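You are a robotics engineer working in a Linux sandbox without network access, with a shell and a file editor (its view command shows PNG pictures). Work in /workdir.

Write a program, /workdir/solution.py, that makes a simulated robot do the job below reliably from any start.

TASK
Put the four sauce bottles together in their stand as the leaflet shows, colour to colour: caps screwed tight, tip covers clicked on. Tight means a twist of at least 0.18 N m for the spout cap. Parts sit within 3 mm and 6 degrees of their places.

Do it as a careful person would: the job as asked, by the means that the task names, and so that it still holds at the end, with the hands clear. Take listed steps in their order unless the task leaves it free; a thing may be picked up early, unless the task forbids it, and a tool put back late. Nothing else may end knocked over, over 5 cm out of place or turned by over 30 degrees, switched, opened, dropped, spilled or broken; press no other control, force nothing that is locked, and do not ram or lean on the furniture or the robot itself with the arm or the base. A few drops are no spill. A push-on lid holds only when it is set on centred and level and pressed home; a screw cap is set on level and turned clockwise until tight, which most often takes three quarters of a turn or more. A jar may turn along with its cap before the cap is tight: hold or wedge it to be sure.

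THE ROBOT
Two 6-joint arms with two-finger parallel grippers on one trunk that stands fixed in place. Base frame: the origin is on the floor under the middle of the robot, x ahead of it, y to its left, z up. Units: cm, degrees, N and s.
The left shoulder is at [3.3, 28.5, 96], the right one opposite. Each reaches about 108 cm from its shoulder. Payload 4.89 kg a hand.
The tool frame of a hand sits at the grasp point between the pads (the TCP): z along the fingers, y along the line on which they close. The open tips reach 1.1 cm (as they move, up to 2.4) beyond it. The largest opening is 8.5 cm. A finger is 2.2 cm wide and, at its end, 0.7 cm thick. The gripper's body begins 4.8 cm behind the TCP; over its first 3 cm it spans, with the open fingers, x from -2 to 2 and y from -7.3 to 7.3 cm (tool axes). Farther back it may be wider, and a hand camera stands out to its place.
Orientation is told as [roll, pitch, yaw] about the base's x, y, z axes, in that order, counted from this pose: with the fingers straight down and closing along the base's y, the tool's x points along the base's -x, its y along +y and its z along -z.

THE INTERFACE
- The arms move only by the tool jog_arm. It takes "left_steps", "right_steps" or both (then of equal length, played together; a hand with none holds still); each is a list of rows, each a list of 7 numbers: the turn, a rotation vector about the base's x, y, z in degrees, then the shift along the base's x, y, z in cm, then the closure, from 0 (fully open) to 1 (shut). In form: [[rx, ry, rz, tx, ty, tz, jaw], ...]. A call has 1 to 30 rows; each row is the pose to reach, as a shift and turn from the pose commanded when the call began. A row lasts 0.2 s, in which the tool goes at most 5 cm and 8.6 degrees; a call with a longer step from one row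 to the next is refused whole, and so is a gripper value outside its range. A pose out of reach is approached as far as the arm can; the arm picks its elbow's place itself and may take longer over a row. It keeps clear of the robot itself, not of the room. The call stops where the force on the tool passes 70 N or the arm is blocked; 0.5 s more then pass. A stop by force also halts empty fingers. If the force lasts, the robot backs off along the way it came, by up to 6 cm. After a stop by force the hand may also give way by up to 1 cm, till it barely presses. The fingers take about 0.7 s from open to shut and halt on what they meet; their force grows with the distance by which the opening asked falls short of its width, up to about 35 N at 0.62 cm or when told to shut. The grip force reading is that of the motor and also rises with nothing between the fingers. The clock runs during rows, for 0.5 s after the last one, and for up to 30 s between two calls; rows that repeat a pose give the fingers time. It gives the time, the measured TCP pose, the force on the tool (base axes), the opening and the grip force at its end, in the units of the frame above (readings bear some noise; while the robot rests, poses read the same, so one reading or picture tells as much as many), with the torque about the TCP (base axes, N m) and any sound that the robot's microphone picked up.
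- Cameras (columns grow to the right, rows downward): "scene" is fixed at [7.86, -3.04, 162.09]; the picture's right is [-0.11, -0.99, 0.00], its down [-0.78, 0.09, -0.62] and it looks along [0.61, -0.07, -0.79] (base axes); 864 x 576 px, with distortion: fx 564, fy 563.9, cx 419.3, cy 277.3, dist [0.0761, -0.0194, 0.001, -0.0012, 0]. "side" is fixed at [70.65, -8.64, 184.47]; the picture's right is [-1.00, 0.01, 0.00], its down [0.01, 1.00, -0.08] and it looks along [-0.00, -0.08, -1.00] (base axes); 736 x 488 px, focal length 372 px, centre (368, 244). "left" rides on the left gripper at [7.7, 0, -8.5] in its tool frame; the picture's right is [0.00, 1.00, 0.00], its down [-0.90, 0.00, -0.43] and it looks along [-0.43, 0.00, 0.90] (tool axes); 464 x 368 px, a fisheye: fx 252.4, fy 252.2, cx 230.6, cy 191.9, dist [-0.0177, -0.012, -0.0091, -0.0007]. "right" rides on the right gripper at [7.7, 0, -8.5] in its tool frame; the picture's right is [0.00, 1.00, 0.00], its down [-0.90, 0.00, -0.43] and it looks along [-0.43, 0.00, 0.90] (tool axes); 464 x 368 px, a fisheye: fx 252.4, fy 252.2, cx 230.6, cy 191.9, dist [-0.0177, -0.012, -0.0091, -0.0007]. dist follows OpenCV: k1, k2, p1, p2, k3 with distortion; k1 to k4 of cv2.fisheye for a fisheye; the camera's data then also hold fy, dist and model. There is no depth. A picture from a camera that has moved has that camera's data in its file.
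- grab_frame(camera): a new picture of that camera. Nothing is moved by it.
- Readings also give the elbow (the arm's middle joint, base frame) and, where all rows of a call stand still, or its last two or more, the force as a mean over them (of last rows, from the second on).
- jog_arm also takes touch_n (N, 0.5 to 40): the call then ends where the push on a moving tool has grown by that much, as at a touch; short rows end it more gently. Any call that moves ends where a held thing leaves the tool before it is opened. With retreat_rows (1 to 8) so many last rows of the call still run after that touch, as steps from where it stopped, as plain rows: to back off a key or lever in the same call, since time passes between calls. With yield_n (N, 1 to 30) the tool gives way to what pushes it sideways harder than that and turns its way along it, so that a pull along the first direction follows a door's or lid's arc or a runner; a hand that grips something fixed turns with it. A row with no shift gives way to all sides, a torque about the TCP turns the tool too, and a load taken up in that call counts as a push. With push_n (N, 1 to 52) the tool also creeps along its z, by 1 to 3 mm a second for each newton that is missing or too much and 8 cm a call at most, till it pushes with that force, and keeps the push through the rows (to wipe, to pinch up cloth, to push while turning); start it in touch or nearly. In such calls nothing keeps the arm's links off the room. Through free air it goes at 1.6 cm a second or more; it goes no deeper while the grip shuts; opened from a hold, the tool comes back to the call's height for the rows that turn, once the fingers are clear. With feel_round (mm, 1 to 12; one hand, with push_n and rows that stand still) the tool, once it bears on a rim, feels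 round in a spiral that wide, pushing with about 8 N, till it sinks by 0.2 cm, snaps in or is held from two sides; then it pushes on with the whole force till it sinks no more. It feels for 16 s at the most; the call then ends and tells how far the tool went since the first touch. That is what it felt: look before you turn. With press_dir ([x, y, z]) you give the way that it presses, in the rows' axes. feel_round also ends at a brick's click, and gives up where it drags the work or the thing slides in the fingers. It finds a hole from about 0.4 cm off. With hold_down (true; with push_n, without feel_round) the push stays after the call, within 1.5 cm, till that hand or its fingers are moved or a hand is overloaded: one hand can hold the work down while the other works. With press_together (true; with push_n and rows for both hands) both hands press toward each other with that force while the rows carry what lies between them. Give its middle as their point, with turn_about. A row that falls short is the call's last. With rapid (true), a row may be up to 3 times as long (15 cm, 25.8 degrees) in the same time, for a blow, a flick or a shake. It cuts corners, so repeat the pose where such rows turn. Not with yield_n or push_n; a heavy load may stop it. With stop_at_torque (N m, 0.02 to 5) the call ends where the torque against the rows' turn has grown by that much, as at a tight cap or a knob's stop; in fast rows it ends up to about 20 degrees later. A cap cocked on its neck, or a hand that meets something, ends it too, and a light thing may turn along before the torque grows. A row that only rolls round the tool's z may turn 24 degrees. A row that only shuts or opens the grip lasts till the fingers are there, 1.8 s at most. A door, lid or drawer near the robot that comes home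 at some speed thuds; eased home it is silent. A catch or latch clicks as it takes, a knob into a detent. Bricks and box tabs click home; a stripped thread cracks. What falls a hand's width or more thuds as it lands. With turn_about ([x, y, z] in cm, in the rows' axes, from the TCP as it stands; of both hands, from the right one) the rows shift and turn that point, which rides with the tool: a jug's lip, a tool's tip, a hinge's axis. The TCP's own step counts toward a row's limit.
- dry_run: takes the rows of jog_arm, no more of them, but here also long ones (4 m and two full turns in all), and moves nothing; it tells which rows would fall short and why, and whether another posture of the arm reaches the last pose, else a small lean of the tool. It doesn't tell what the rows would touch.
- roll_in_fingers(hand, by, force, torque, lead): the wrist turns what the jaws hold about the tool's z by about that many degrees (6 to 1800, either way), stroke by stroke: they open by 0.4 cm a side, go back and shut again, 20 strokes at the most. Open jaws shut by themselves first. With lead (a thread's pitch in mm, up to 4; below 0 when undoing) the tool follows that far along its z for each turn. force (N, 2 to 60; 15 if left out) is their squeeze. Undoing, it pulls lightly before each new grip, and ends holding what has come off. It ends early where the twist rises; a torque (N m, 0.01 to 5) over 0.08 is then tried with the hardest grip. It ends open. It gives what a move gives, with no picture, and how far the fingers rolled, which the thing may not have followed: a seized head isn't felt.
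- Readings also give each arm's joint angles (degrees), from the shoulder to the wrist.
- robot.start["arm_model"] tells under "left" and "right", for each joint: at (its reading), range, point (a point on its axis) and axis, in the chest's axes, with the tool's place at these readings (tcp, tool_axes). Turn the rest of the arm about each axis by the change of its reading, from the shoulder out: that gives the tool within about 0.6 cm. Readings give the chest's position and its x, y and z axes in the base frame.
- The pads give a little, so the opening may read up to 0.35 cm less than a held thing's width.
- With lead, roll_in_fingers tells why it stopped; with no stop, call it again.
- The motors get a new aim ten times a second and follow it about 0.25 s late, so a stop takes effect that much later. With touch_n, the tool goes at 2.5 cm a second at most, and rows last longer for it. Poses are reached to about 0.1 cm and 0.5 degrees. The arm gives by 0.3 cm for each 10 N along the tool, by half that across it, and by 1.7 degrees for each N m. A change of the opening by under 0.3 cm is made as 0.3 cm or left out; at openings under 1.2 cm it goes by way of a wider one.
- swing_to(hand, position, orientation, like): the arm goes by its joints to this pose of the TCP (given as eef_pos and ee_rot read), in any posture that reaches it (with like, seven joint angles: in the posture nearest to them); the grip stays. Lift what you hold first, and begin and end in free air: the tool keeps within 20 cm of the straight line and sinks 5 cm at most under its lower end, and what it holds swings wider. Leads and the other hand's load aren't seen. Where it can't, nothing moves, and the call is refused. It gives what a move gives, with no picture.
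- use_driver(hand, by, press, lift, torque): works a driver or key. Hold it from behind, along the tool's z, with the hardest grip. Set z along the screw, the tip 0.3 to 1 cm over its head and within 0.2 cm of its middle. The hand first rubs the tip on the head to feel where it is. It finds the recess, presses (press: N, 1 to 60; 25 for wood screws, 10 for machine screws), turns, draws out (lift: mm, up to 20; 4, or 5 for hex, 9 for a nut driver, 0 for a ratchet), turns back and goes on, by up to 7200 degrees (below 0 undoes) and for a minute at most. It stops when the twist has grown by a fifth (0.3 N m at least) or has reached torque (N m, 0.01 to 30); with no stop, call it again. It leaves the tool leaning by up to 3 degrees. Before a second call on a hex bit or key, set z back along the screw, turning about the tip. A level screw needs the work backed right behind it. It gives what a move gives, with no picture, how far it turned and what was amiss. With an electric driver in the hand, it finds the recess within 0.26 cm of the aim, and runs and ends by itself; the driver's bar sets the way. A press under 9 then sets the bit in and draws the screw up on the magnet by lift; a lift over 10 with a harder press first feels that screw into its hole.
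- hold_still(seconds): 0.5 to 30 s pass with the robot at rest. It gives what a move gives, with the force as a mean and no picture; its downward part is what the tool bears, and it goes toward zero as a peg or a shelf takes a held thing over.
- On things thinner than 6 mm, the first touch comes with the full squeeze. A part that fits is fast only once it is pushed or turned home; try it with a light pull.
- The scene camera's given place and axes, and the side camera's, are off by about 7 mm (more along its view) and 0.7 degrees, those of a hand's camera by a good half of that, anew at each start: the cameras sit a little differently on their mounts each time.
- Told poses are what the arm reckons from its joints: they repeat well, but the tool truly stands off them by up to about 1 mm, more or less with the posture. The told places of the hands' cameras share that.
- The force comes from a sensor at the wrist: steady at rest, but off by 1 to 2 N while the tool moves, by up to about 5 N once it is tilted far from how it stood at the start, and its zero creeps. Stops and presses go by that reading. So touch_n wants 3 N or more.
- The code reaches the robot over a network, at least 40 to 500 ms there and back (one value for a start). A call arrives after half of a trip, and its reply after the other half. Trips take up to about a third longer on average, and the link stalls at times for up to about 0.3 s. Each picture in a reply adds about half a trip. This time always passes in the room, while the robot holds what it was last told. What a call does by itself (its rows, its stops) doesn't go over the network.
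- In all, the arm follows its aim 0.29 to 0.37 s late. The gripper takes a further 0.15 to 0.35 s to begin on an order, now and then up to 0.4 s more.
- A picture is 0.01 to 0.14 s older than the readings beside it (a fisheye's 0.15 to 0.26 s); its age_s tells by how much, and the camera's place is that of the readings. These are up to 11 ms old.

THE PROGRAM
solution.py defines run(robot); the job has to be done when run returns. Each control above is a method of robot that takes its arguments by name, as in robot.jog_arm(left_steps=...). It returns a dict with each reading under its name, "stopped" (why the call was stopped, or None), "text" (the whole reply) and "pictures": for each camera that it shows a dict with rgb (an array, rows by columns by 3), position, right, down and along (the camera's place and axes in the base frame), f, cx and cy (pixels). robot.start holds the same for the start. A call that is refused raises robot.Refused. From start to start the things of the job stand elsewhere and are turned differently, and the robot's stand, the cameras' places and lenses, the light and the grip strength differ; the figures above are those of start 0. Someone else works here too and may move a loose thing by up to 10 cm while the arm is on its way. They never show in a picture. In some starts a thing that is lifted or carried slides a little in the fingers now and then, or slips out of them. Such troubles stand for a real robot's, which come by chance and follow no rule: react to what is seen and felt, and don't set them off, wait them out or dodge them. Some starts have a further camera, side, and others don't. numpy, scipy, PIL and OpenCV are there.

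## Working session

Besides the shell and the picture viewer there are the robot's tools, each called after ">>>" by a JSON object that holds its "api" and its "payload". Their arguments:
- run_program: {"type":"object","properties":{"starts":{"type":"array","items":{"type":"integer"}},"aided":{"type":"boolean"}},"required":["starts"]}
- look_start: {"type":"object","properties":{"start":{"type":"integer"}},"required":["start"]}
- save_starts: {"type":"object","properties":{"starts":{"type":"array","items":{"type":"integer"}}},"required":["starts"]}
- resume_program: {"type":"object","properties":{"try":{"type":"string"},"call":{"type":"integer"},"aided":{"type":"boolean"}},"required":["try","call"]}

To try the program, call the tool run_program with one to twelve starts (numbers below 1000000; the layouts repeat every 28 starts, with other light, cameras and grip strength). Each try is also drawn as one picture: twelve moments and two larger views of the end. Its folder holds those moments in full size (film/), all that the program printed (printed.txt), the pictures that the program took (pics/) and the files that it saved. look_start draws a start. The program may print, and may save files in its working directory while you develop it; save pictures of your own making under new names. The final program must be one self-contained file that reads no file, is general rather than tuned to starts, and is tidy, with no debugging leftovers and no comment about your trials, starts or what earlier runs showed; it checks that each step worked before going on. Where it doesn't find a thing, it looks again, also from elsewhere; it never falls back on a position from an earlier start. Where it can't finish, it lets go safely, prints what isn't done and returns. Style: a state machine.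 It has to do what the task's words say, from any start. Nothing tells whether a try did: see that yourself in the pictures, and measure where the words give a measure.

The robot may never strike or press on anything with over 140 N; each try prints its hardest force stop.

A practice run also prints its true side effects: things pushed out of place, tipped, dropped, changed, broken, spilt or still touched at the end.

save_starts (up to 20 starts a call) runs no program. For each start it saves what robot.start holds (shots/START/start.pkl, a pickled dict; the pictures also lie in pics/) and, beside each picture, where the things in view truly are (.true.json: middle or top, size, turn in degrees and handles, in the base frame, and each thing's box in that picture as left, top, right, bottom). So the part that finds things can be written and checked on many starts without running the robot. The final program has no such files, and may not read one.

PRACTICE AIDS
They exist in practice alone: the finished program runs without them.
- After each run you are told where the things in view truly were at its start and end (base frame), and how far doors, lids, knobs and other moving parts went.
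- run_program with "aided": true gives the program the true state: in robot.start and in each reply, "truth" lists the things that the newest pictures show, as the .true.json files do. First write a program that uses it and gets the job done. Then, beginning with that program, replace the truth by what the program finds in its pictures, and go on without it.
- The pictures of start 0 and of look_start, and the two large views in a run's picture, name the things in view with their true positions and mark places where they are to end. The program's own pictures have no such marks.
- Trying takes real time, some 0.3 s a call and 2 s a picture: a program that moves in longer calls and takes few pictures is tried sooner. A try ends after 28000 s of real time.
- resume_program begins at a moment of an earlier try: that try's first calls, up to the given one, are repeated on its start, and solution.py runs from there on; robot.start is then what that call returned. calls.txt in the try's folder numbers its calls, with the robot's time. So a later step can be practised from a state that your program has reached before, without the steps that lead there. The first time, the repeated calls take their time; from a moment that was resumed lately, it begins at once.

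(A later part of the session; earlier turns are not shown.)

>>> {"api": "run_program", "payload": {"starts": [56,58,60,61,62,63,64,65]}}

```text
start 56: the program ran to its end; ended at 425 s after 206 calls; force stops 0; side effects: none; picture: runs/042_start56/film.png
truly, at the start (base frame, cm): bottle stand middle [66.0, -7.0, 74.4], turned -45.0 degrees; chocolate bottle middle [46.9, 17.7, 79.1], turned -45.0 degrees; neck seal middle [38.0, 16.0, 73.6], turned -45.0 degrees; drip valve middle [62.1, -25.7, 73.0], turned 165.0 degrees; caramel bottle middle [64.9, 8.7, 78.5], turned 49.0 degrees; neck seal middle [44.4, 9.6, 73.6], turned -45.0 degrees; drip valve middle [86.5, -27.5, 73.6], turned -45.0 degrees; berry bottle middle [53.5, -15.3, 78.5], turned 121.0 degrees; neck seal middle [36.6, 8.2, 73.6], turned -45.0 degrees; drip valve middle [76.3, -43.1, 73.0], turned -115.0 degrees; mint bottle middle [51.2, -5.9, 78.5], turned -128.0 degrees; neck seal middle [43.7, 1.8, 73.6], turned -45.0 degrees; drip valve middle [94.5, -45.9, 73.0], turned -3.0 degrees; spout cap middle [100.8, -42.4, 73.7], turned -49.0 degrees; tip cover middle [70.1, -36.3, 72.7], turned 132.0 degrees; spout cap middle [96.0, -26.5, 75.3], turned -45.0 degrees
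truly, at the end (base frame, cm): bottle stand middle [66.0, -7.0, 74.4], turned -45.0 degrees; chocolate bottle middle [59.1, 1.1, 79.5], turned -45.0 degrees; neck seal middle [59.2, 1.1, 84.4], turned -132.0 degrees; drip valve middle [62.1, -25.7, 73.0], turned 165.0 degrees; caramel bottle middle [64.0, -4.0, 79.5], turned 62.0 degrees; neck seal middle [69.1, -8.9, 84.4], turned -136.0 degrees; drip valve middle [86.5, -27.5, 73.6], turned -45.0 degrees; berry bottle middle [69.1, -8.9, 79.5], turned 136.0 degrees; neck seal middle [64.1, -4.0, 84.5], turned -137.0 degrees; drip valve middle [76.3, -43.1, 73.0], turned -115.0 degrees; mint bottle middle [74.1, -14.1, 79.5], turned -113.0 degrees; neck seal middle [45.7, 1.4, 73.3], turned -95.0 degrees; drip valve middle [94.5, -45.9, 73.0], turned -3.0 degrees; spout cap middle [100.8, -42.4, 73.7], turned -49.0 degrees; tip cover middle [70.1, -36.3, 72.7], turned 132.0 degrees; spout cap middle [96.0, -26.5, 75.3], turned -45.0 degrees
[20] brown bottle t=36.2
    20 [46.85 17.77 79.1 ] tilt 0 az 0 right fit 0 lean 0
[36] yellow bottle t=81.8
    36 [64.81  8.75 78.5 ] tilt 0 az 0 right fit 0 lean 0
[53] red bottle t=111.2
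    53 [ 53.49 -15.22  78.5 ] tilt 0 az 0 right fit 0 lean 0
[69] green bottle t=139.6
    69 [51.14 -5.83 78.5 ] tilt 0 az 0 right fit 0 lean 0
[86] brown seal t=169.5
    86 [37.96 16.02 73.65] tilt 0 az 0 right fit 0 lean 0
    106 push_seal [] stopped in row 4 (right hand): the held thing left the tool; the commanded pose is now the measured one
[109] yellow seal t=213.1
    109 [36.57  8.23 73.65] tilt 0 az 0 right fit 0 lean 0
[131] red seal t=253.8
    131 [44.33  9.65 73.65] tilt 0 az 0 right fit 0 lean 0
[151] green seal t=293.3
    151 [43.68  1.89 73.65] tilt 0 az 0 right fit 0 lean 0
    159 bring ['heard: thud'] stopped in row 8 (right hand): the held thing left the tool; the commanded pose is now the measured one
Setback in bring: the black seal has slipped.
    162 search
Setback in find_part: there is no way to take the black seal.
[170] green seal t=328.5
Setback in find_part: there is no way to take the black seal.
[177] green seal t=350.2
Setback in find_part: there is no way to take the black seal.
[181] green seal t=358.6
Setback in find_part: there is no way to take the black seal.
[186] green seal t=370.4
Setback in find_part: there is no way to take the black seal.
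[191] green seal t=383.8
Setback in find_part: there is no way to take the black seal.
[196] green seal t=395.7
    196 [45.81  1.43 73.65] tilt 0 az 0 right fit 0 lean 0
Setback in pick_up: the black seal has moved.
stopped by harness
calls 206 t 425.0 cpu 38 setbacks 8

start 58: the program ran to its end; ended at 534 s after 255 calls; force stops 0; side effects: none; picture: runs/042_start58/film.png
truly, at the start (base frame, cm): bottle stand middle [73.6, 9.4, 74.4], turned -43.0 degrees; chocolate bottle middle [54.0, 31.9, 79.1], turned -45.0 degrees; neck seal middle [45.1, 30.1, 73.6], turned -45.0 degrees; drip valve middle [66.0, -7.7, 73.0], turned 59.0 degrees; caramel bottle middle [34.1, 19.4, 78.5], turned -128.0 degrees; neck seal middle [51.5, 23.7, 73.6], turned -45.0 degrees; drip valve middle [91.8, -13.6, 73.6], turned -42.0 degrees; berry bottle middle [61.7, 4.7, 78.5], turned -117.0 degrees; neck seal middle [43.7, 22.3, 73.6], turned -45.0 degrees; drip valve middle [67.6, -14.4, 73.0], turned 38.0 degrees; mint bottle middle [64.8, 29.6, 79.1], turned -162.0 degrees; neck seal middle [50.8, 16.0, 73.6], turned -45.0 degrees; drip valve middle [98.1, -31.2, 73.0], turned -156.0 degrees; spout cap middle [108.4, -17.8, 73.7], turned 134.0 degrees; tip cover middle [71.8, -6.8, 72.7], turned -63.0 degrees; spout cap middle [104.1, -25.1, 74.2], turned 170.0 degrees
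truly, at the end (base frame, cm): bottle stand middle [73.6, 9.4, 74.4], turned -43.0 degrees; chocolate bottle middle [66.3, 17.3, 79.5], turned -44.0 degrees; neck seal middle [71.7, 12.4, 84.4], turned -131.0 degrees; drip valve middle [66.0, -7.7, 73.0], turned 59.0 degrees; caramel bottle middle [71.6, 12.4, 79.5], turned -144.0 degrees; neck seal middle [48.0, 26.6, 72.8], turned -161.0 degrees; drip valve middle [91.8, -13.6, 73.6], turned -42.0 degrees; berry bottle middle [76.7, 7.5, 79.5], turned -8.0 degrees; neck seal middle [82.0, 2.8, 84.4], turned -45.0 degrees; drip valve middle [67.6, -14.4, 73.0], turned 38.0 degrees; mint bottle middle [82.0, 2.7, 79.5], turned -116.0 degrees; neck seal middle [66.3, 17.4, 84.4], turned 48.0 degrees; drip valve middle [98.1, -31.2, 73.0], turned -156.0 degrees; spout cap middle [108.4, -17.8, 73.7], turned 134.0 degrees; tip cover middle [71.8, -6.8, 72.7], turned -63.0 degrees; spout cap middle [104.1, -25.1, 74.2], turned 170.0 degrees
[21] brown bottle t=37.8
    21 [53.88 31.74 79.1 ] tilt 0 az 0 right fit 0 lean 0
[41] yellow bottle t=87.2
    41 [34.02 19.29 78.5 ] tilt 0 az 0 right fit 0 lean 0
[60] red bottle t=119.8
    60 [61.51  4.61 78.5 ] tilt 0 az 0 right fit 0 lean 0
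    70 bring ['heard: thud'] stopped in row 7 (right hand): the held thing left the tool; the commanded pose is now the measured one
Setback in bring: the red bottle has slipped.
    71 search
    75 [61.38  4.59 78.5 ] tilt 0 az 0 right fit 0 lean 0
    83 bring ['heard: thud'] stopped in row 7 (right hand): the held thing left the tool; the commanded pose is now the measured one
Setback in bring: the red bottle has slipped.
    84 search
    88 [61.2   4.54 78.5 ] tilt 0 az 0 right fit 0 lean 0
[105] green bottle t=195.8
    105 [64.92 29.59 79.1 ] tilt 0 az 0 left fit 0 lean 0
[126] brown seal t=239.7
    126 [50.7  15.86 73.65] tilt 0 az 0 right fit 0 lean 0
[150] yellow seal t=294.5
    150 [45.03 29.98 73.65] tilt 0 az 0 right fit 0 lean 0
[173] red seal t=335.8
    173 [43.63 22.19 73.65] tilt 0 az 0 right fit 0 lean 0
    180 pick_up [] stopped in row 4 (right hand): the held thing left the tool; the commanded pose is now the measured one
Setback in pick_up: the black seal has slipped.
    183 search
    190 [51.41 23.57 73.65] tilt 0 az 0 right fit 0 lean 0
    200 pick_up ['heard: thud'] stopped in row 4 (right hand): the held thing left the tool; the commanded pose is now the measured one
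Setback in pick_up: the black seal has slipped.
    203 search
Setback in find_part: there is no way to take the black seal.
[217] green seal t=449.1
    217 [43.67 22.26 73.65] tilt 0 az 0 right fit 0 lean 0
[237] red seal t=485.3
Setback in find_part: there is no way to take the black seal.
[245] red seal t=507.2
Setback in find_part: there is no way to take the black seal.
[250] red seal t=519.7
Setback in find_part: there is no way to take the black seal.
stopped by harness
calls 255 t 533.5 cpu 36 setbacks 8

start 60: the program ran to its end; ended at 1607 s after 735 calls; force stops 0; side effects: none; picture: runs/042_start60/film.png
truly, at the start (base frame, cm): bottle stand middle [64.4, -7.5, 74.4], turned -44.0 degrees; chocolate bottle middle [46.9, 17.7, 79.1], turned -45.0 degrees; neck seal middle [38.0, 16.0, 73.6], turned -45.0 degrees; drip valve middle [55.1, -15.7, 73.0], turned 85.0 degrees; caramel bottle middle [64.4, 38.2, 78.5], turned 58.0 degrees; neck seal middle [44.4, 9.6, 73.6], turned -45.0 degrees; drip valve middle [86.5, -27.5, 73.6], turned -45.0 degrees; berry bottle middle [30.6, -1.1, 78.5], turned -144.0 degrees; neck seal middle [36.6, 8.2, 73.6], turned -45.0 degrees; drip valve middle [88.7, -50.4, 73.0], turned -15.0 degrees; mint bottle middle [72.0, 4.5, 78.5], turned -174.0 degrees; neck seal middle [43.7, 1.8, 73.6], turned -45.0 degrees; drip valve middle [73.5, -39.0, 73.0], turned 45.0 degrees; spout cap middle [91.0, -45.3, 73.7], turned -156.0 degrees; tip cover middle [84.8, -3.7, 72.7], turned 68.0 degrees; spout cap middle [96.0, -26.5, 75.3], turned -45.0 degrees
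truly, at the end (base frame, cm): bottle stand middle [64.4, -7.5, 74.4], turned -44.0 degrees; chocolate bottle middle [57.2, 0.5, 79.5], turned 146.0 degrees; neck seal middle [57.2, 0.4, 84.4], turned 54.0 degrees; drip valve middle [62.3, -4.5, 86.3], turned -6.0 degrees; caramel bottle middle [62.3, -4.5, 79.5], turned -3.0 degrees; neck seal middle [67.5, -9.4, 84.4], turned 104.0 degrees; drip valve middle [57.2, 0.5, 86.3], turned -169.0 degrees; berry bottle middle [67.5, -9.3, 79.5], turned 118.0 degrees; neck seal middle [62.4, -4.5, 84.4], turned 119.0 degrees; drip valve middle [72.7, -14.2, 86.3], turned -172.0 degrees; mint bottle middle [72.6, -14.2, 79.5], turned 90.0 degrees; neck seal middle [72.6, -14.2, 84.4], turned -67.0 degrees; drip valve middle [67.5, -9.3, 86.3], turned -29.0 degrees; spout cap middle [57.2, 0.5, 87.4], turned -142.0 degrees; tip cover middle [57.2, 0.5, 90.2], turned -152.0 degrees; spout cap middle [62.3, -4.5, 87.4], turned -89.0 degrees
.53 -1.18 78.5 ] tilt 0 az 0 right fit 0 lean 0
[75] green bottle t=167.7
    75 [71.86  4.41 78.5 ] tilt 0 az 0 right fit 0 lean 0
[90] brown seal t=194.4
    90 [38.   15.87 73.65] tilt 0 az 0 right fit 0 lean 0
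[110] yellow seal t=234.8
    110 [36.54  8.09 73.65] tilt 0 az 0 right fit 0 lean 0
[130] red seal t=272.7
    130 [44.34  9.48 73.65] tilt 0 az 0 right fit 0 lean 0
[150] green seal t=312.7
    150 [43.62  1.76 73.65] tilt 0 az 0 right fit 0 lean 0
[171] brown valve t=353.3
    171 [ 86.43 -27.56  73.59] tilt 0 az 179 right fit 0 lean 0
[189] yellow valve t=385.2
    189 [ 55.01 -15.71  72.99] tilt 1 az -169 right fit 0 lean 0
[205] red valve t=413.6
    205 [ 73.41 -39.06  72.99] tilt 0 az -161 right fit 0 lean 0
[222] green valve t=444.5
    222 [ 88.63 -50.44  72.99] tilt 1 az 166 right raise 0 lean 30
    235 [ 78.71 -28.56  73.58] tilt 0 az 168 right fit 0 lean 0
[252] brown cap t=507.1
    252 [ 91.66 -45.    73.63] tilt 120 az 121 right raise 0 lean 53
    267 [ 78.71 -27.95  75.36] tilt 0 az 133 right fit 0 lean 0
[312] yellow cap t=643.8
    312 [ 96.05 -26.56  75.39] tilt 1 az -5 right fit 0 lean 0
[356] red cap t=742.6
    356 [ 62.15 -23.5   74.23] tilt 90 az -156 right raise 0 lean 38
    370 [ 78.62 -28.54  75.38] tilt 1 az 91 right fit 0 lean 0
[414] green cap t=873.4
    414 [ 88.49 -20.51  75.37] tilt 1 az 105 right fit 0 lean 0
[457] brown twist t=972.2
The brown cap is tight at 0.44 N m.
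[480] yellow twist t=1021.8
The yellow cap is tight at 0.47 N m.
[496] red twist t=1061.6
The red cap is tight at 0.37 N m.
[514] green twist t=1107.4
The green cap is tight at 0.34 N m.
[531] brown cover t=1152.1
    531 [84.68 -3.79 72.66] tilt 90 az -23 right move 0 lean 0
    549 [ 78.66 -28.58  73.26] tilt 90 az -142 right fit 0 lean 45
[575] yellow cover t=1252.0
    575 [ 66.63 -28.69  72.66] tilt 90 az -169 right fit 0 lean 45
[610] red cover t=1317.9
    610 [99.11 -4.51 72.67] tilt 90 az 49 right move 0 lean 53
    625 [ 78.82 -27.86  73.26] tilt 90 az -103 right fit 0 lean 45
[650] green cover t=1411.2
    650 [77.24 -0.97 72.66] tilt 90 az 6 right move 0 lean 0
    665 [ 78.33 -28.97  73.5 ] tilt 0 az 118 right fit 0 lean 0
    680 [ 77.97 -28.77  73.26] tilt 90 az 92 right fit 0 lean 38
    686 search
    691 [ 80.34 -37.47  73.26] tilt 90 az -61 right move 0 lean 0
    704 [ 78.7  -28.76  73.26] tilt 90 az -139 right fit 0 lean 45
[733] green cover t=1598.9
All four bottles are put together.
calls 735 t 1606.7 cpu 59 setbacks 0

start 61: the program ran to its end; ended at 999 s after 467 calls; force stops 1, the hardest at 70 N; side effects: sauce valve3 on the floor; picture: runs/042_start61/film.png
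truly, at the start (base frame, cm): bottle stand middle [75.7, -11.1, 74.4], turned -45.0 degrees; chocolate bottle middle [57.5, 14.2, 79.1], turned -45.0 degrees; neck seal middle [48.7, 12.4, 73.6], turned -45.0 degrees; drip valve middle [96.8, -55.5, 73.0], turned 78.0 degrees; caramel bottle middle [59.5, 22.8, 79.1], turned -45.0 degrees; neck seal middle [55.0, 6.1, 73.6], turned -45.0 degrees; drip valve middle [97.1, -31.1, 73.6], turned -45.0 degrees; berry bottle middle [65.7, -19.8, 78.5], turned -94.0 degrees; neck seal middle [47.2, 4.7, 73.6], turned -45.0 degrees; drip valve middle [76.7, -27.6, 73.0], turned 51.0 degrees; mint bottle middle [79.9, 1.8, 78.5], turned 141.0 degrees; neck seal middle [54.3, -1.7, 73.6], turned -45.0 degrees; drip valve middle [97.4, -37.8, 73.6], turned -45.0 degrees; spout cap middle [105.9, -22.2, 75.3], turned -45.0 degrees; tip cover middle [76.0, -32.9, 72.7], turned 53.0 degrees; spout cap middle [105.0, -48.3, 74.2], turned 162.0 degrees
truly, at the end (base frame, cm): bottle stand middle [73.7, -7.3, 74.4], turned -40.0 degrees; chocolate bottle middle [66.0, 0.1, 79.5], turned -24.0 degrees; neck seal middle [66.1, 0.1, 84.5], turned 52.0 degrees; drip valve middle [82.4, -13.5, 86.3], turned 144.0 degrees; caramel bottle middle [71.5, -4.4, 79.5], turned -24.0 degrees; neck seal middle [77.1, -8.9, 84.4], turned 51.0 degrees; drip valve middle [77.0, -8.9, 86.3], turned 126.0 degrees; berry bottle middle [77.0, -8.9, 79.5], turned -44.0 degrees; neck seal middle [71.5, -4.4, 84.5], turned 48.0 degrees; drip valve middle [66.0, 0.1, 86.3], turned 102.0 degrees; mint bottle middle [82.5, -13.5, 79.5], turned 159.0 degrees; neck seal middle [82.4, -13.5, 84.5], turned 45.0 degrees; drip valve middle [67.7, -88.5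, 1.0], turned -22.0 degrees; spout cap middle [105.9, -22.2, 75.3], turned -45.0 degrees; tip cover middle [75.9, -33.2, 72.7], turned 53.0 degrees; spout cap middle [105.0, -48.3, 74.2], turned 162.0 degrees
[20] brown bottle t=43.7
    20 [57.34 14.24 79.1 ] tilt 0 az 0 right fit 0 lean 0
[36] yellow bottle t=93.6
    36 [59.38 22.77 79.1 ] tilt 0 az 0 right fit 0 lean 0
[57] red bottle t=134.7
    57 [ 65.64 -19.71  78.5 ] tilt 0 az 0 right fit 0 lean 0
[75] green bottle t=170.3
    75 [79.75  1.85 78.5 ] tilt 0 az 0 right fit 0 lean 0
[93] brown seal t=206.1
    93 [48.54 12.47 73.65] tilt 0 az 0 right fit 0 lean 0
[113] yellow seal t=251.0
    113 [47.12  4.71 73.65] tilt 0 az 0 right fit 0 lean 0
[133] red seal t=294.5
    133 [54.9   6.1  73.65] tilt 0 az 0 right fit 0 lean 0
[152] green seal t=337.3
    152 [54.21 -1.67 73.65] tilt 0 az 0 right fit 0 lean 0
    170 push_seal [] stopped in row 4 (right hand): the held thing left the tool; the commanded pose is now the measured one
[173] brown valve t=383.8
    173 [ 76.66 -27.49  72.99] tilt 0 az 124 right fit 0 lean 0
[189] yellow valve t=416.8
    189 [ 97.5  -37.67  73.58] tilt 0 az 128 right raise 0 lean 8
    198 bring ['heard: thud'] stopped in row 11 (right hand): the force on the tool passed its limit at 70 N (the readings are from after the stop); the commanded pose is now the measured one
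Setback in bring: the blue valve has slipped.
    199 recover ['heard: thud, thud'] None
Setback in search: the blue valve is nowhere to be seen.
[230] red valve t=506.7
    230 [ 97.11 -31.05  73.59] tilt 1 az 84 right raise 0 lean 8
    243 [ 90.05 -32.32  73.59] tilt 1 az 169 right fit 0 lean 0
[264] green valve t=576.1
    264 [ 96.79 -55.43  72.99] tilt 0 az 155 right raise 0 lean 8
    277 [ 73.18 -23.82  72.99] tilt 1 az 172 right fit 0 lean 0
[293] yellow valve t=639.5
Setback in search: the blue valve is nowhere to be seen.
[322] yellow valve t=702.1
Setback in search: the blue valve is nowhere to be seen.
[351] yellow valve t=760.7
Setback in search: the blue valve is nowhere to be seen.
[380] yellow valve t=821.5
Setback in search: the blue valve is nowhere to be seen.
[409] yellow valve t=881.0
Setback in search: the blue valve is nowhere to be seen.
[438] yellow valve t=940.4
Setback in search: the blue valve is nowhere to be seen.
stopped by harness
calls 467 t 998.8 cpu 36 setbacks 8

start 62: the program ran to its end; ended at 1663 s after 713 calls; force stops 0; side effects: none; picture: runs/042_start62/film.png
truly, at the start (base frame, cm): bottle stand middle [76.2, -9.0, 74.4], turned -46.0 degrees; chocolate bottle middle [57.5, 14.2, 79.1], turned -45.0 degrees; neck seal middle [48.6, 12.4, 73.6], turned -45.0 degrees; drip valve middle [103.8, -45.5, 73.0], turned 62.0 degrees; caramel bottle middle [66.7, 30.8, 78.5], turned 46.0 degrees; neck seal middle [55.0, 6.1, 73.6], turned -45.0 degrees; drip valve middle [97.1, -31.0, 73.6], turned -45.0 degrees; berry bottle middle [55.8, -14.9, 78.5], turned 161.0 degrees; neck seal middle [47.2, 4.7, 73.6], turned -45.0 degrees; drip valve middle [88.1, -45.3, 73.0], turned 81.0 degrees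; mint bottle middle [50.3, -8.8, 78.5], turned -54.0 degrees; neck seal middle [54.3, -1.7, 73.6], turned -45.0 degrees; drip valve middle [91.5, -51.4, 73.0], turned 154.0 degrees; spout cap middle [105.9, -22.2, 75.3], turned -45.0 degrees; tip cover middle [77.9, -26.7, 72.7], turned -105.0 degrees; spout cap middle [99.4, -54.8, 74.2], turned 78.0 degrees
truly, at the end (base frame, cm): bottle stand middle [76.2, -9.0, 74.4], turned -46.0 degrees; chocolate bottle middle [69.4, -0.7, 79.5], turned 170.0 degrees; neck seal middle [69.4, -0.7, 84.4], turned -109.0 degrees; drip valve middle [84.3, -16.2, 86.3], turned 3.0 degrees; caramel bottle middle [74.2, -5.9, 79.5], turned -36.0 degrees; neck seal middle [84.2, -16.2, 84.4], turned -71.0 degrees; drip valve middle [79.2, -11.0, 86.3], turned -127.0 degrees; berry bottle middle [79.2, -11.0, 79.5], turned 85.0 degrees; neck seal middle [79.2, -11.1, 84.4], turned -80.0 degrees; drip valve middle [74.3, -6.0, 86.3], turned -32.0 degrees; mint bottle middle [84.2, -16.2, 79.5], turned -154.0 degrees; neck seal middle [74.2, -5.9, 84.4], turned -82.0 degrees; drip valve middle [69.4, -0.8, 86.3], turned 60.0 degrees; spout cap middle [69.4, -0.7, 87.4], turned 178.0 degrees; tip cover middle [69.4, -0.7, 90.2], turned -168.0 degrees; spout cap middle [74.2, -5.9, 87.4], turned 140.0 degrees
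right fit 0 lean 0
[38] yellow bottle t=92.3
    38 [66.82 30.86 78.5 ] tilt 0 az 0 left fit 0 lean 0
[59] red bottle t=141.1
    59 [ 55.74 -14.81  78.5 ] tilt 0 az 0 right fit 0 lean 0
[79] green bottle t=189.0
    79 [50.21 -8.75 78.5 ] tilt 0 az 0 right fit 0 lean 0
[97] brown seal t=225.4
    97 [48.61 12.49 73.65] tilt 0 az 0 right fit 0 lean 0
[117] yellow seal t=269.6
    117 [54.31 -1.66 73.65] tilt 0 az 0 right fit 0 lean 0
[137] red seal t=311.7
    137 [47.18  4.68 73.65] tilt 0 az 0 right fit 0 lean 0
[161] green seal t=361.5
    161 [54.98  6.13 73.65] tilt 0 az 0 right fit 0 lean 0
[182] brown valve t=407.7
    182 [ 91.49 -51.36  72.99] tilt 0 az 148 right fit 0 lean 0
[200] yellow valve t=444.8
    200 [ 88.18 -45.25  72.99] tilt 1 az 179 right fit 0 lean 0
[217] red valve t=481.7
    217 [ 97.17 -30.96  73.58] tilt 0 az 177 right raise 0 lean 8
    231 [ 89.58 -33.08  73.59] tilt 0 az 165 right fit 0 lean 0
[247] green valve t=542.2
    247 [103.87 -45.38  72.99] tilt 1 az 17 right raise 0 lean 23
    259 [ 89.56 -33.09  73.59] tilt 1 az -178 right fit 0 lean 0
[276] brown cap t=600.7
    276 [105.9  -22.12  75.35] tilt 0 az 148 right raise 0 lean 30
    289 [ 89.61 -33.08  75.35] tilt 0 az -177 right fit 0 lean 0
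[332] yellow cap t=734.3
    332 [ 99.36 -54.62  74.26] tilt 89 az 79 right raise 0 lean 33
    348 [ 89.64 -33.26  75.38] tilt 1 az -20 right fit 0 lean 0
[391] red cap t=882.2
    391 [100.37 -17.22  75.39] tilt 1 az 40 right raise 0 lean 23
    403 [ 89.61 -33.12  75.37] tilt 1 az 120 right fit 0 lean 0
[445] green cap t=1017.6
    445 [ 99.23 -23.94  75.37] tilt 1 az -157 right raise 0 lean 15
    458 [ 89.61 -33.12  75.37] tilt 0 az 30 right fit 0 lean 0
[501] brown twist t=1151.6
The brown cap is tight at 0.36 N m.
[517] yellow twist t=1195.5
The yellow cap is tight at 0.33 N m.
[537] red twist t=1245.7
The red cap is tight at 0.33 N m.
[562] green twist t=1305.9
The green cap is tight at 0.39 N m.
[585] brown cover t=1364.0
    585 [ 77.88 -26.63  72.66] tilt 90 az 164 right fit 0 lean 45
[615] yellow cover t=1434.5
    615 [89.82 -6.36 72.66] tilt 90 az 56 right move 0 lean 8
    628 [ 73.97 -24.79  72.66] tilt 90 az -166 right fit 0 lean 45
[656] red cover t=1528.9
    656 [ 68.78 -17.16  72.66] tilt 90 az 138 right fit 0 lean 45
[684] green cover t=1590.9
    684 [ 63.37 -10.71  72.66] tilt 90 az -134 right fit 0 lean 45
[711] green cover t=1653.8
All four bottles are put together.
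calls 713 t 1663.0 cpu 53 setbacks 0

start 63: the program ran to its end; ended at 1548 s after 724 calls; force stops 0; side effects: none; picture: runs/042_start63/film.png
truly, at the start (base frame, cm): bottle stand middle [69.5, -3.5, 74.4], turned -45.0 degrees; chocolate bottle middle [50.4, 21.3, 79.1], turned -45.0 degrees; neck seal middle [41.6, 19.5, 73.6], turned -45.0 degrees; drip valve middle [85.1, -18.3, 73.6], turned -45.0 degrees; caramel bottle middle [39.3, 1.9, 78.5], turned 121.0 degrees; neck seal middle [47.9, 13.2, 73.6], turned -45.0 degrees; drip valve middle [90.0, -24.0, 73.6], turned -45.0 degrees; berry bottle middle [55.6, -12.0, 78.5], turned -104.0 degrees; neck seal middle [40.2, 11.7, 73.6], turned -45.0 degrees; drip valve middle [70.9, -30.2, 73.0], turned 109.0 degrees; mint bottle middle [82.5, 3.4, 78.5], turned -61.0 degrees; neck seal middle [47.2, 5.4, 73.6], turned -45.0 degrees; drip valve middle [76.2, -37.1, 73.0], turned 80.0 degrees; spout cap middle [98.9, -15.1, 75.3], turned -45.0 degrees; tip cover middle [66.7, -12.7, 72.7], turned 74.0 degrees; spout cap middle [105.6, -31.7, 74.2], turned -18.0 degrees
truly, at the end (base frame, cm): bottle stand middle [69.5, -3.5, 74.4], turned -45.0 degrees; chocolate bottle middle [62.5, 4.7, 79.5], turned 178.0 degrees; neck seal middle [62.5, 4.7, 84.4], turned 88.0 degrees; drip valve middle [67.5, -0.3, 86.3], turned -168.0 degrees; caramel bottle middle [67.6, -0.3, 79.5], turned -32.0 degrees; neck seal middle [72.5, -5.4, 84.4], turned 104.0 degrees; drip valve middle [62.6, 4.7, 86.3], turned -137.0 degrees; berry bottle middle [72.6, -5.3, 79.5], turned 148.0 degrees; neck seal middle [67.5, -0.3, 84.4], turned 61.0 degrees; drip valve middle [72.6, -5.3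, 86.3], turned 32.0 degrees; mint bottle middle [77.7, -10.4, 79.5], turned 119.0 degrees; neck seal middle [77.7, -10.4, 84.4], turned -75.0 degrees; drip valve middle [77.7, -10.3, 86.3], turned 5.0 degrees; spout cap middle [62.5, 4.7, 87.4], turned 156.0 degrees; tip cover middle [62.5, 4.7, 90.2], turned -154.0 degrees; spout cap middle [67.6, -0.3, 87.4], turned 168.0 degrees
t=114.0
    53 [ 55.55 -12.05  78.5 ] tilt 0 az 0 right fit 0 lean 0
[69] green bottle t=142.3
    69 [82.54  3.3  78.5 ] tilt 0 az 0 right fit 0 lean 0
[85] brown seal t=172.1
    85 [41.57 19.47 73.65] tilt 0 az 0 right fit 0 lean 0
    105 push_seal [] stopped in row 4 (right hand): the held thing left the tool; the commanded pose is now the measured one
[108] yellow seal t=216.4
    108 [40.13 11.72 73.65] tilt 0 az 0 right fit 0 lean 0
[130] red seal t=260.8
    130 [47.94 13.14 73.65] tilt 0 az 0 right fit 0 lean 0
[151] green seal t=300.3
    151 [47.25  5.36 73.65] tilt 0 az 0 right fit 0 lean 0
[170] brown valve t=338.0
    170 [ 90.07 -23.99  73.59] tilt 1 az 167 right fit 0 lean 0
[186] yellow valve t=366.7
    186 [ 85.12 -18.31  73.59] tilt 1 az 141 right fit 0 lean 0
[203] red valve t=397.6
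    203 [ 70.88 -30.22  73.  ] tilt 1 az 153 right fit 0 lean 0
[220] green valve t=427.0
    220 [ 76.29 -37.11  72.99] tilt 1 az -161 right fit 0 lean 0
[237] brown cap t=456.6
    237 [ 98.87 -15.13  75.36] tilt 0 az 81 right raise 0 lean 15
    250 [ 83.26 -25.49  75.37] tilt 1 az 147 right fit 0 lean 0
[291] yellow cap t=575.6
    291 [105.81 -31.81  74.22] tilt 90 az -18 right move 0 lean 30
    307 [ 83.04 -25.26  74.88] tilt 89 az -119 right raise 0 lean 45
    321 [ 81.86 -25.46  75.39] tilt 1 az 109 right fit 0 lean 0
[379] red cap t=765.4
    379 [71.76 12.48 74.21] tilt 90 az 152 right raise 0 lean 23
    393 [56.12 19.06 75.37] tilt 0 az -88 right fit 0 lean 0
[442] green cap t=907.6
    442 [ 92.15 -16.88  75.37] tilt 1 az 110 right fit 0 lean 0
[484] brown twist t=1002.3
The brown cap is tight at 0.43 N m.
[505] yellow twist t=1049.3
The yellow cap is tight at 0.35 N m.
[524] red twist t=1092.6
The red cap is tight at 0.33 N m.
[543] green twist t=1137.3
The green cap is tight at 0.40 N m.
[562] brown cover t=1186.1
    562 [ 66.75 -12.75  72.66] tilt 90 az -15 right move 0 lean 8
    578 [ 59.29 -11.23  72.66] tilt 90 az -96 right fit 0 lean 45
[605] yellow cover t=1284.4
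    605 [ 93.98 -47.84  72.66] tilt 90 az -47 right move 0 lean 23
    622 [ 82.03 -25.37  73.26] tilt 90 az -147 right fit 0 lean 45
[650] red cover t=1381.0
    650 [56.51 -3.65 72.66] tilt 90 az 91 right move 0 lean 0
    664 [54.26 -6.29 72.66] tilt 90 az -128 right fit 0 lean 45
[693] green cover t=1478.3
    693 [ 65.91 -17.11  72.66] tilt 90 az -67 right fit 0 lean 45
[722] green cover t=1539.4
All four bottles are put together.
calls 724 t 1547.7 cpu 54 setbacks 0

start 64: the program ran to its end; ended at 2604 s after 1088 calls; force stops 0; side effects: none; picture: runs/042_start64/film.png
truly, at the start (base frame, cm): bottle stand middle [68.4, -4.2, 74.4], turned -41.0 degrees; chocolate bottle middle [50.4, 21.3, 79.1], turned -45.0 degrees; neck seal middle [41.6, 19.5, 73.6], turned -45.0 degrees; drip valve middle [85.6, 4.2, 73.0], turned 39.0 degrees; caramel bottle middle [76.0, 14.7, 78.5], turned 87.0 degrees; neck seal middle [47.9, 13.1, 73.6], turned -45.0 degrees; drip valve middle [90.0, -24.0, 73.6], turned -45.0 degrees; berry bottle middle [45.2, -4.8, 78.5], turned 83.0 degrees; neck seal middle [40.2, 11.7, 73.6], turned -45.0 degrees; drip valve middle [67.6, -18.0, 73.0], turned -169.0 degrees; mint bottle middle [34.2, 5.6, 78.5], turned -177.0 degrees; neck seal middle [47.2, 5.4, 73.6], turned -45.0 degrees; drip valve middle [90.4, -30.7, 73.6], turned -45.0 degrees; spout cap middle [89.9, -48.8, 73.7], turned -146.0 degrees; tip cover middle [97.0, -36.5, 72.7], turned -112.0 degrees; spout cap middle [105.5, -33.4, 74.2], turned 11.0 degrees
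truly, at the end (base frame, cm): bottle stand middle [68.4, -4.2, 74.4], turned -41.0 degrees; chocolate bottle middle [60.8, 3.3, 79.5], turned 139.0 degrees; neck seal middle [60.7, 3.3, 84.4], turned 50.0 degrees; drip valve middle [77.0, -10.4, 86.3], turned -8.0 degrees; caramel bottle middle [66.3, -1.2, 79.5], turned -57.0 degrees; neck seal middle [71.5, -5.8, 84.4], turned 123.0 degrees; drip valve middle [71.6, -5.8, 86.3], turned -113.0 degrees; berry bottle middle [71.6, -5.8, 79.5], turned -11.0 degrees; neck seal middle [66.2, -1.2, 84.4], turned 35.0 degrees; drip valve middle [66.3, -1.2, 86.3], turned 47.0 degrees; mint bottle middle [77.0, -10.4, 79.5], turned 32.0 degrees; neck seal middle [76.9, -10.5, 84.4], turned 83.0 degrees; drip valve middle [60.8, 3.2, 86.3], turned -176.0 degrees; spout cap middle [60.8, 3.3, 87.4], turned -148.0 degrees; tip cover middle [60.8, 3.3, 90.2], turned -135.0 degrees; spout cap middle [66.3, -1.2, 87.4], turned 143.0 degrees
ht fit 0 lean 0
[240] green valve t=543.5
    240 [85.78  4.16 73.  ] tilt 1 az 134 left fit 0 lean 0
[266] brown cap t=601.9
    266 [ 89.67 -48.83  73.63] tilt 121 az -70 right move 0 lean 8
    283 [ 81.28 -25.09  74.25] tilt 120 az -149 right raise 0 lean 53
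    297 [ 81.46 -26.34  75.37] tilt 0 az 173 right fit 0 lean 0
[353] yellow cap t=822.4
    353 [105.29 -33.45  74.21] tilt 90 az 10 right move 0 lean 23
    366 [ 82.48 -25.34  74.86] tilt 89 az -150 right raise 0 lean 38
    382 [ 81.43 -25.45  75.39] tilt 1 az 47 right fit 0 lean 0
[438] red cap t=1028.0
    438 [77.89  1.77 74.21] tilt 90 az 156 right raise 0 lean 27
    453 [ 64.35 -16.79  74.76] tilt 0 az 167 right fit 0 lean 0
[495] green cap t=1167.6
    495 [ 91.95 -16.92  75.36] tilt 0 az 79 right fit 0 lean 0
[552] brown twist t=1301.1
The brown cap is tight at 0.39 N m.
[580] yellow twist t=1373.0
The yellow cap is tight at 0.35 N m.
[607] red twist t=1443.8
The red cap is tight at 0.35 N m.
[623] green twist t=1488.6
The green cap is tight at 0.33 N m.
[647] brown cover t=1546.7
    647 [ 96.84 -36.76  72.66] tilt 90 az 158 right fit 0 lean 38
    665 [ 82.84 -25.56  73.26] tilt 90 az 39 right move 0 lean 0
    680 [ 82.84 -25.49  73.26] tilt 90 az -140 right fit 0 lean 45
    697 [ 82.9  -25.57  73.26] tilt 90 az 41 right move 0 lean 0
    712 [ 83.31 -25.66  73.26] tilt 90 az -155 right fit 0 lean 45
    729 [ 83.31 -25.21  73.26] tilt 90 az 39 right move 0 lean 0
    744 [ 82.87 -25.81  73.26] tilt 90 az -141 right fit 0 lean 45
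Setback in bring: the brown cover is not seen between the fingers.
    765 [ 83.57 -25.53  73.26] tilt 90 az 179 right fit 0 lean 45
    782 [ 83.22 -25.29  73.26] tilt 90 az 36 right move 0 lean 0
    797 [ 82.94 -25.83  73.26] tilt 90 az -144 right fit 0 lean 45
[833] yellow cover t=2030.3
    833 [ 73.77 -32.32  72.66] tilt 90 az -62 right fit 0 lean 45
    855 [ 82.91 -25.5   73.26] tilt 90 az -2 right move 0 lean 0
    869 [ 82.82 -25.65  73.26] tilt 90 az -142 right fit 0 lean 45
[901] red cover t=2223.0
    901 [ 78.62 -37.04  72.66] tilt 90 az -102 right fit 0 lean 45
Setback in set_on: the red cover does not go into its seat.
    980 [ 81.58 -25.47  73.26] tilt 90 az -3 right move 0 lean 0
    993 [ 81.39 -25.63  73.26] tilt 90 az -142 right fit 0 lean 45
[1040] green cover t=2505.7
    1040 [ 64.94 -24.4   72.66] tilt 90 az 56 right fit 0 lean 38
[1086] green cover t=2594.8
All four bottles are put together.
calls 1088 t 2603.8 cpu 309 setbacks 3

start 65: the program ran to its end; ended at 1638 s after 756 calls; force stops 0; side effects: sauce caramel cap on the floor; picture: runs/042_start65/film.png
truly, at the start (base frame, cm): bottle stand middle [71.7, 0.3, 74.4], turned -44.0 degrees; chocolate bottle middle [54.0, 24.8, 79.1], turned -45.0 degrees; neck seal middle [45.1, 23.0, 73.6], turned -45.0 degrees; drip valve middle [60.8, -10.3, 73.0], turned 103.0 degrees; caramel bottle middle [56.9, 32.4, 79.1], turned 144.0 degrees; neck seal middle [51.5, 16.7, 73.6], turned -45.0 degrees; drip valve middle [92.7, -19.1, 73.6], turned -42.0 degrees; berry bottle middle [76.8, 43.0, 78.5], turned -146.0 degrees; neck seal middle [43.7, 15.3, 73.6], turned -45.0 degrees; drip valve middle [80.1, 14.2, 73.0], turned 69.0 degrees; mint bottle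 middle [67.0, 24.3, 79.1], turned -66.0 degrees; neck seal middle [50.8, 8.9, 73.6], turned -45.0 degrees; drip valve middle [86.6, 9.3, 73.0], turned 178.0 degrees; spout cap middle [86.7, -39.9, 73.7], turned -148.0 degrees; tip cover middle [73.1, -24.7, 72.7], turned -54.0 degrees; spout cap middle [79.8, -29.3, 74.2], turned -13.0 degrees
truly, at the end (base frame, cm): bottle stand middle [71.7, 0.3, 74.4], turned -44.0 degrees; chocolate bottle middle [64.7, 8.4, 79.5], turned -145.0 degrees; neck seal middle [69.8, 3.4, 84.5], turned -133.0 degrees; drip valve middle [69.7, 3.3, 86.3], turned 120.0 degrees; caramel bottle middle [69.8, 3.4, 79.5], turned -172.0 degrees; neck seal middle [79.8, -6.6, 84.4], turned 48.0 degrees; drip valve middle [64.8, 8.4, 86.3], turned -98.0 degrees; berry bottle middle [74.8, -1.6, 79.5], turned 106.0 degrees; neck seal middle [74.7, -1.7, 84.4], turned 100.0 degrees; drip valve middle [74.8, -1.6, 86.3], turned -10.0 degrees; mint bottle middle [79.9, -6.6, 79.5], turned 160.0 degrees; neck seal middle [64.8, 8.3, 84.4], turned -55.0 degrees; drip valve middle [79.8, -6.6, 86.3], turned 85.0 degrees; spout cap middle [64.7, 8.4, 87.4], turned 64.0 degrees; tip cover middle [73.1, -24.7, 72.7], turned -54.0 degrees; spout cap middle [99.7, -19.7, 1.7], turned -64.0 degrees
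86 42.99 78.5 ] tilt 0 az 0 left raise 0 lean 15
    69 [55.91 26.41 79.1 ] tilt 0 az 0 right fit 0 lean 0
[89] green bottle t=205.8
    89 [67.14 24.4  79.1 ] tilt 0 az 0 left fit 0 lean 0
[113] brown seal t=257.1
    113 [50.84  8.95 73.65] tilt 0 az 0 right fit 0 lean 0
[137] yellow seal t=312.6
    137 [45.16 23.12 73.65] tilt 0 az 0 right fit 0 lean 0
[156] red seal t=350.1
    156 [43.74 15.32 73.65] tilt 0 az 0 right fit 0 lean 0
    174 push_seal [] stopped in row 4 (right hand): the held thing left the tool; the commanded pose is now the measured one
[177] green seal t=391.5
    177 [51.52 16.75 73.65] tilt 0 az 0 right fit 0 lean 0
    197 push_seal [] stopped in row 4 (right hand): the held thing left the tool; the commanded pose is now the measured one
[200] brown valve t=435.0
    200 [ 92.85 -18.99  73.59] tilt 1 az 158 right fit 0 lean 0
[216] yellow valve t=464.2
    216 [ 60.91 -10.29  72.99] tilt 1 az -136 right fit 0 lean 0
[232] red valve t=492.0
    232 [80.33 14.23 72.99] tilt 1 az 163 left fit 0 lean 0
[251] green valve t=535.0
    251 [86.78  9.42 72.99] tilt 1 az 163 left fit 0 lean 0
[267] brown cap t=563.1
    267 [ 86.75 -39.92  73.63] tilt 120 az -97 right raise 0 lean 54
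    285 [ 84.83 -20.4   75.36] tilt 0 az 132 right fit 0 lean 0
[345] yellow cap t=736.3
    345 [ 80.03 -29.23  74.23] tilt 90 az -13 right raise 0 lean 23
    354 set_aside [] stopped in row 4 (right hand): the held thing left the tool; the commanded pose is now the measured one
Setback in set_aside: the yellow cap has slipped.
    355 recover ['heard: thud'] None
Setback in search: the yellow cap is nowhere to be seen.
[396] red cap t=846.6
    396 [95.28 -5.03 75.38] tilt 1 az 33 right raise 0 lean 15
    411 [ 85.6  -20.28  75.38] tilt 1 az 5 right fit 0 lean 0
[471] green cap t=997.9
    471 [ 94.55 -11.84  75.36] tilt 0 az 112 right raise 0 lean 8
    487 [ 85.72 -20.34  75.37] tilt 1 az 10 right fit 0 lean 0
[546] yellow cap t=1150.4
Setback in search: the yellow cap is nowhere to be seen.
[581] yellow cap t=1231.3
Setback in search: the yellow cap is nowhere to be seen.
[616] yellow cap t=1311.9
Setback in search: the yellow cap is nowhere to be seen.
[651] yellow cap t=1394.2
Setback in search: the yellow cap is nowhere to be seen.
[686] yellow cap t=1475.8
Setback in search: the yellow cap is nowhere to be seen.
[721] yellow cap t=1557.4
Setback in search: the yellow cap is nowhere to be seen.
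stopped by harness
calls 756 t 1637.8 cpu 49 setbacks 8
```

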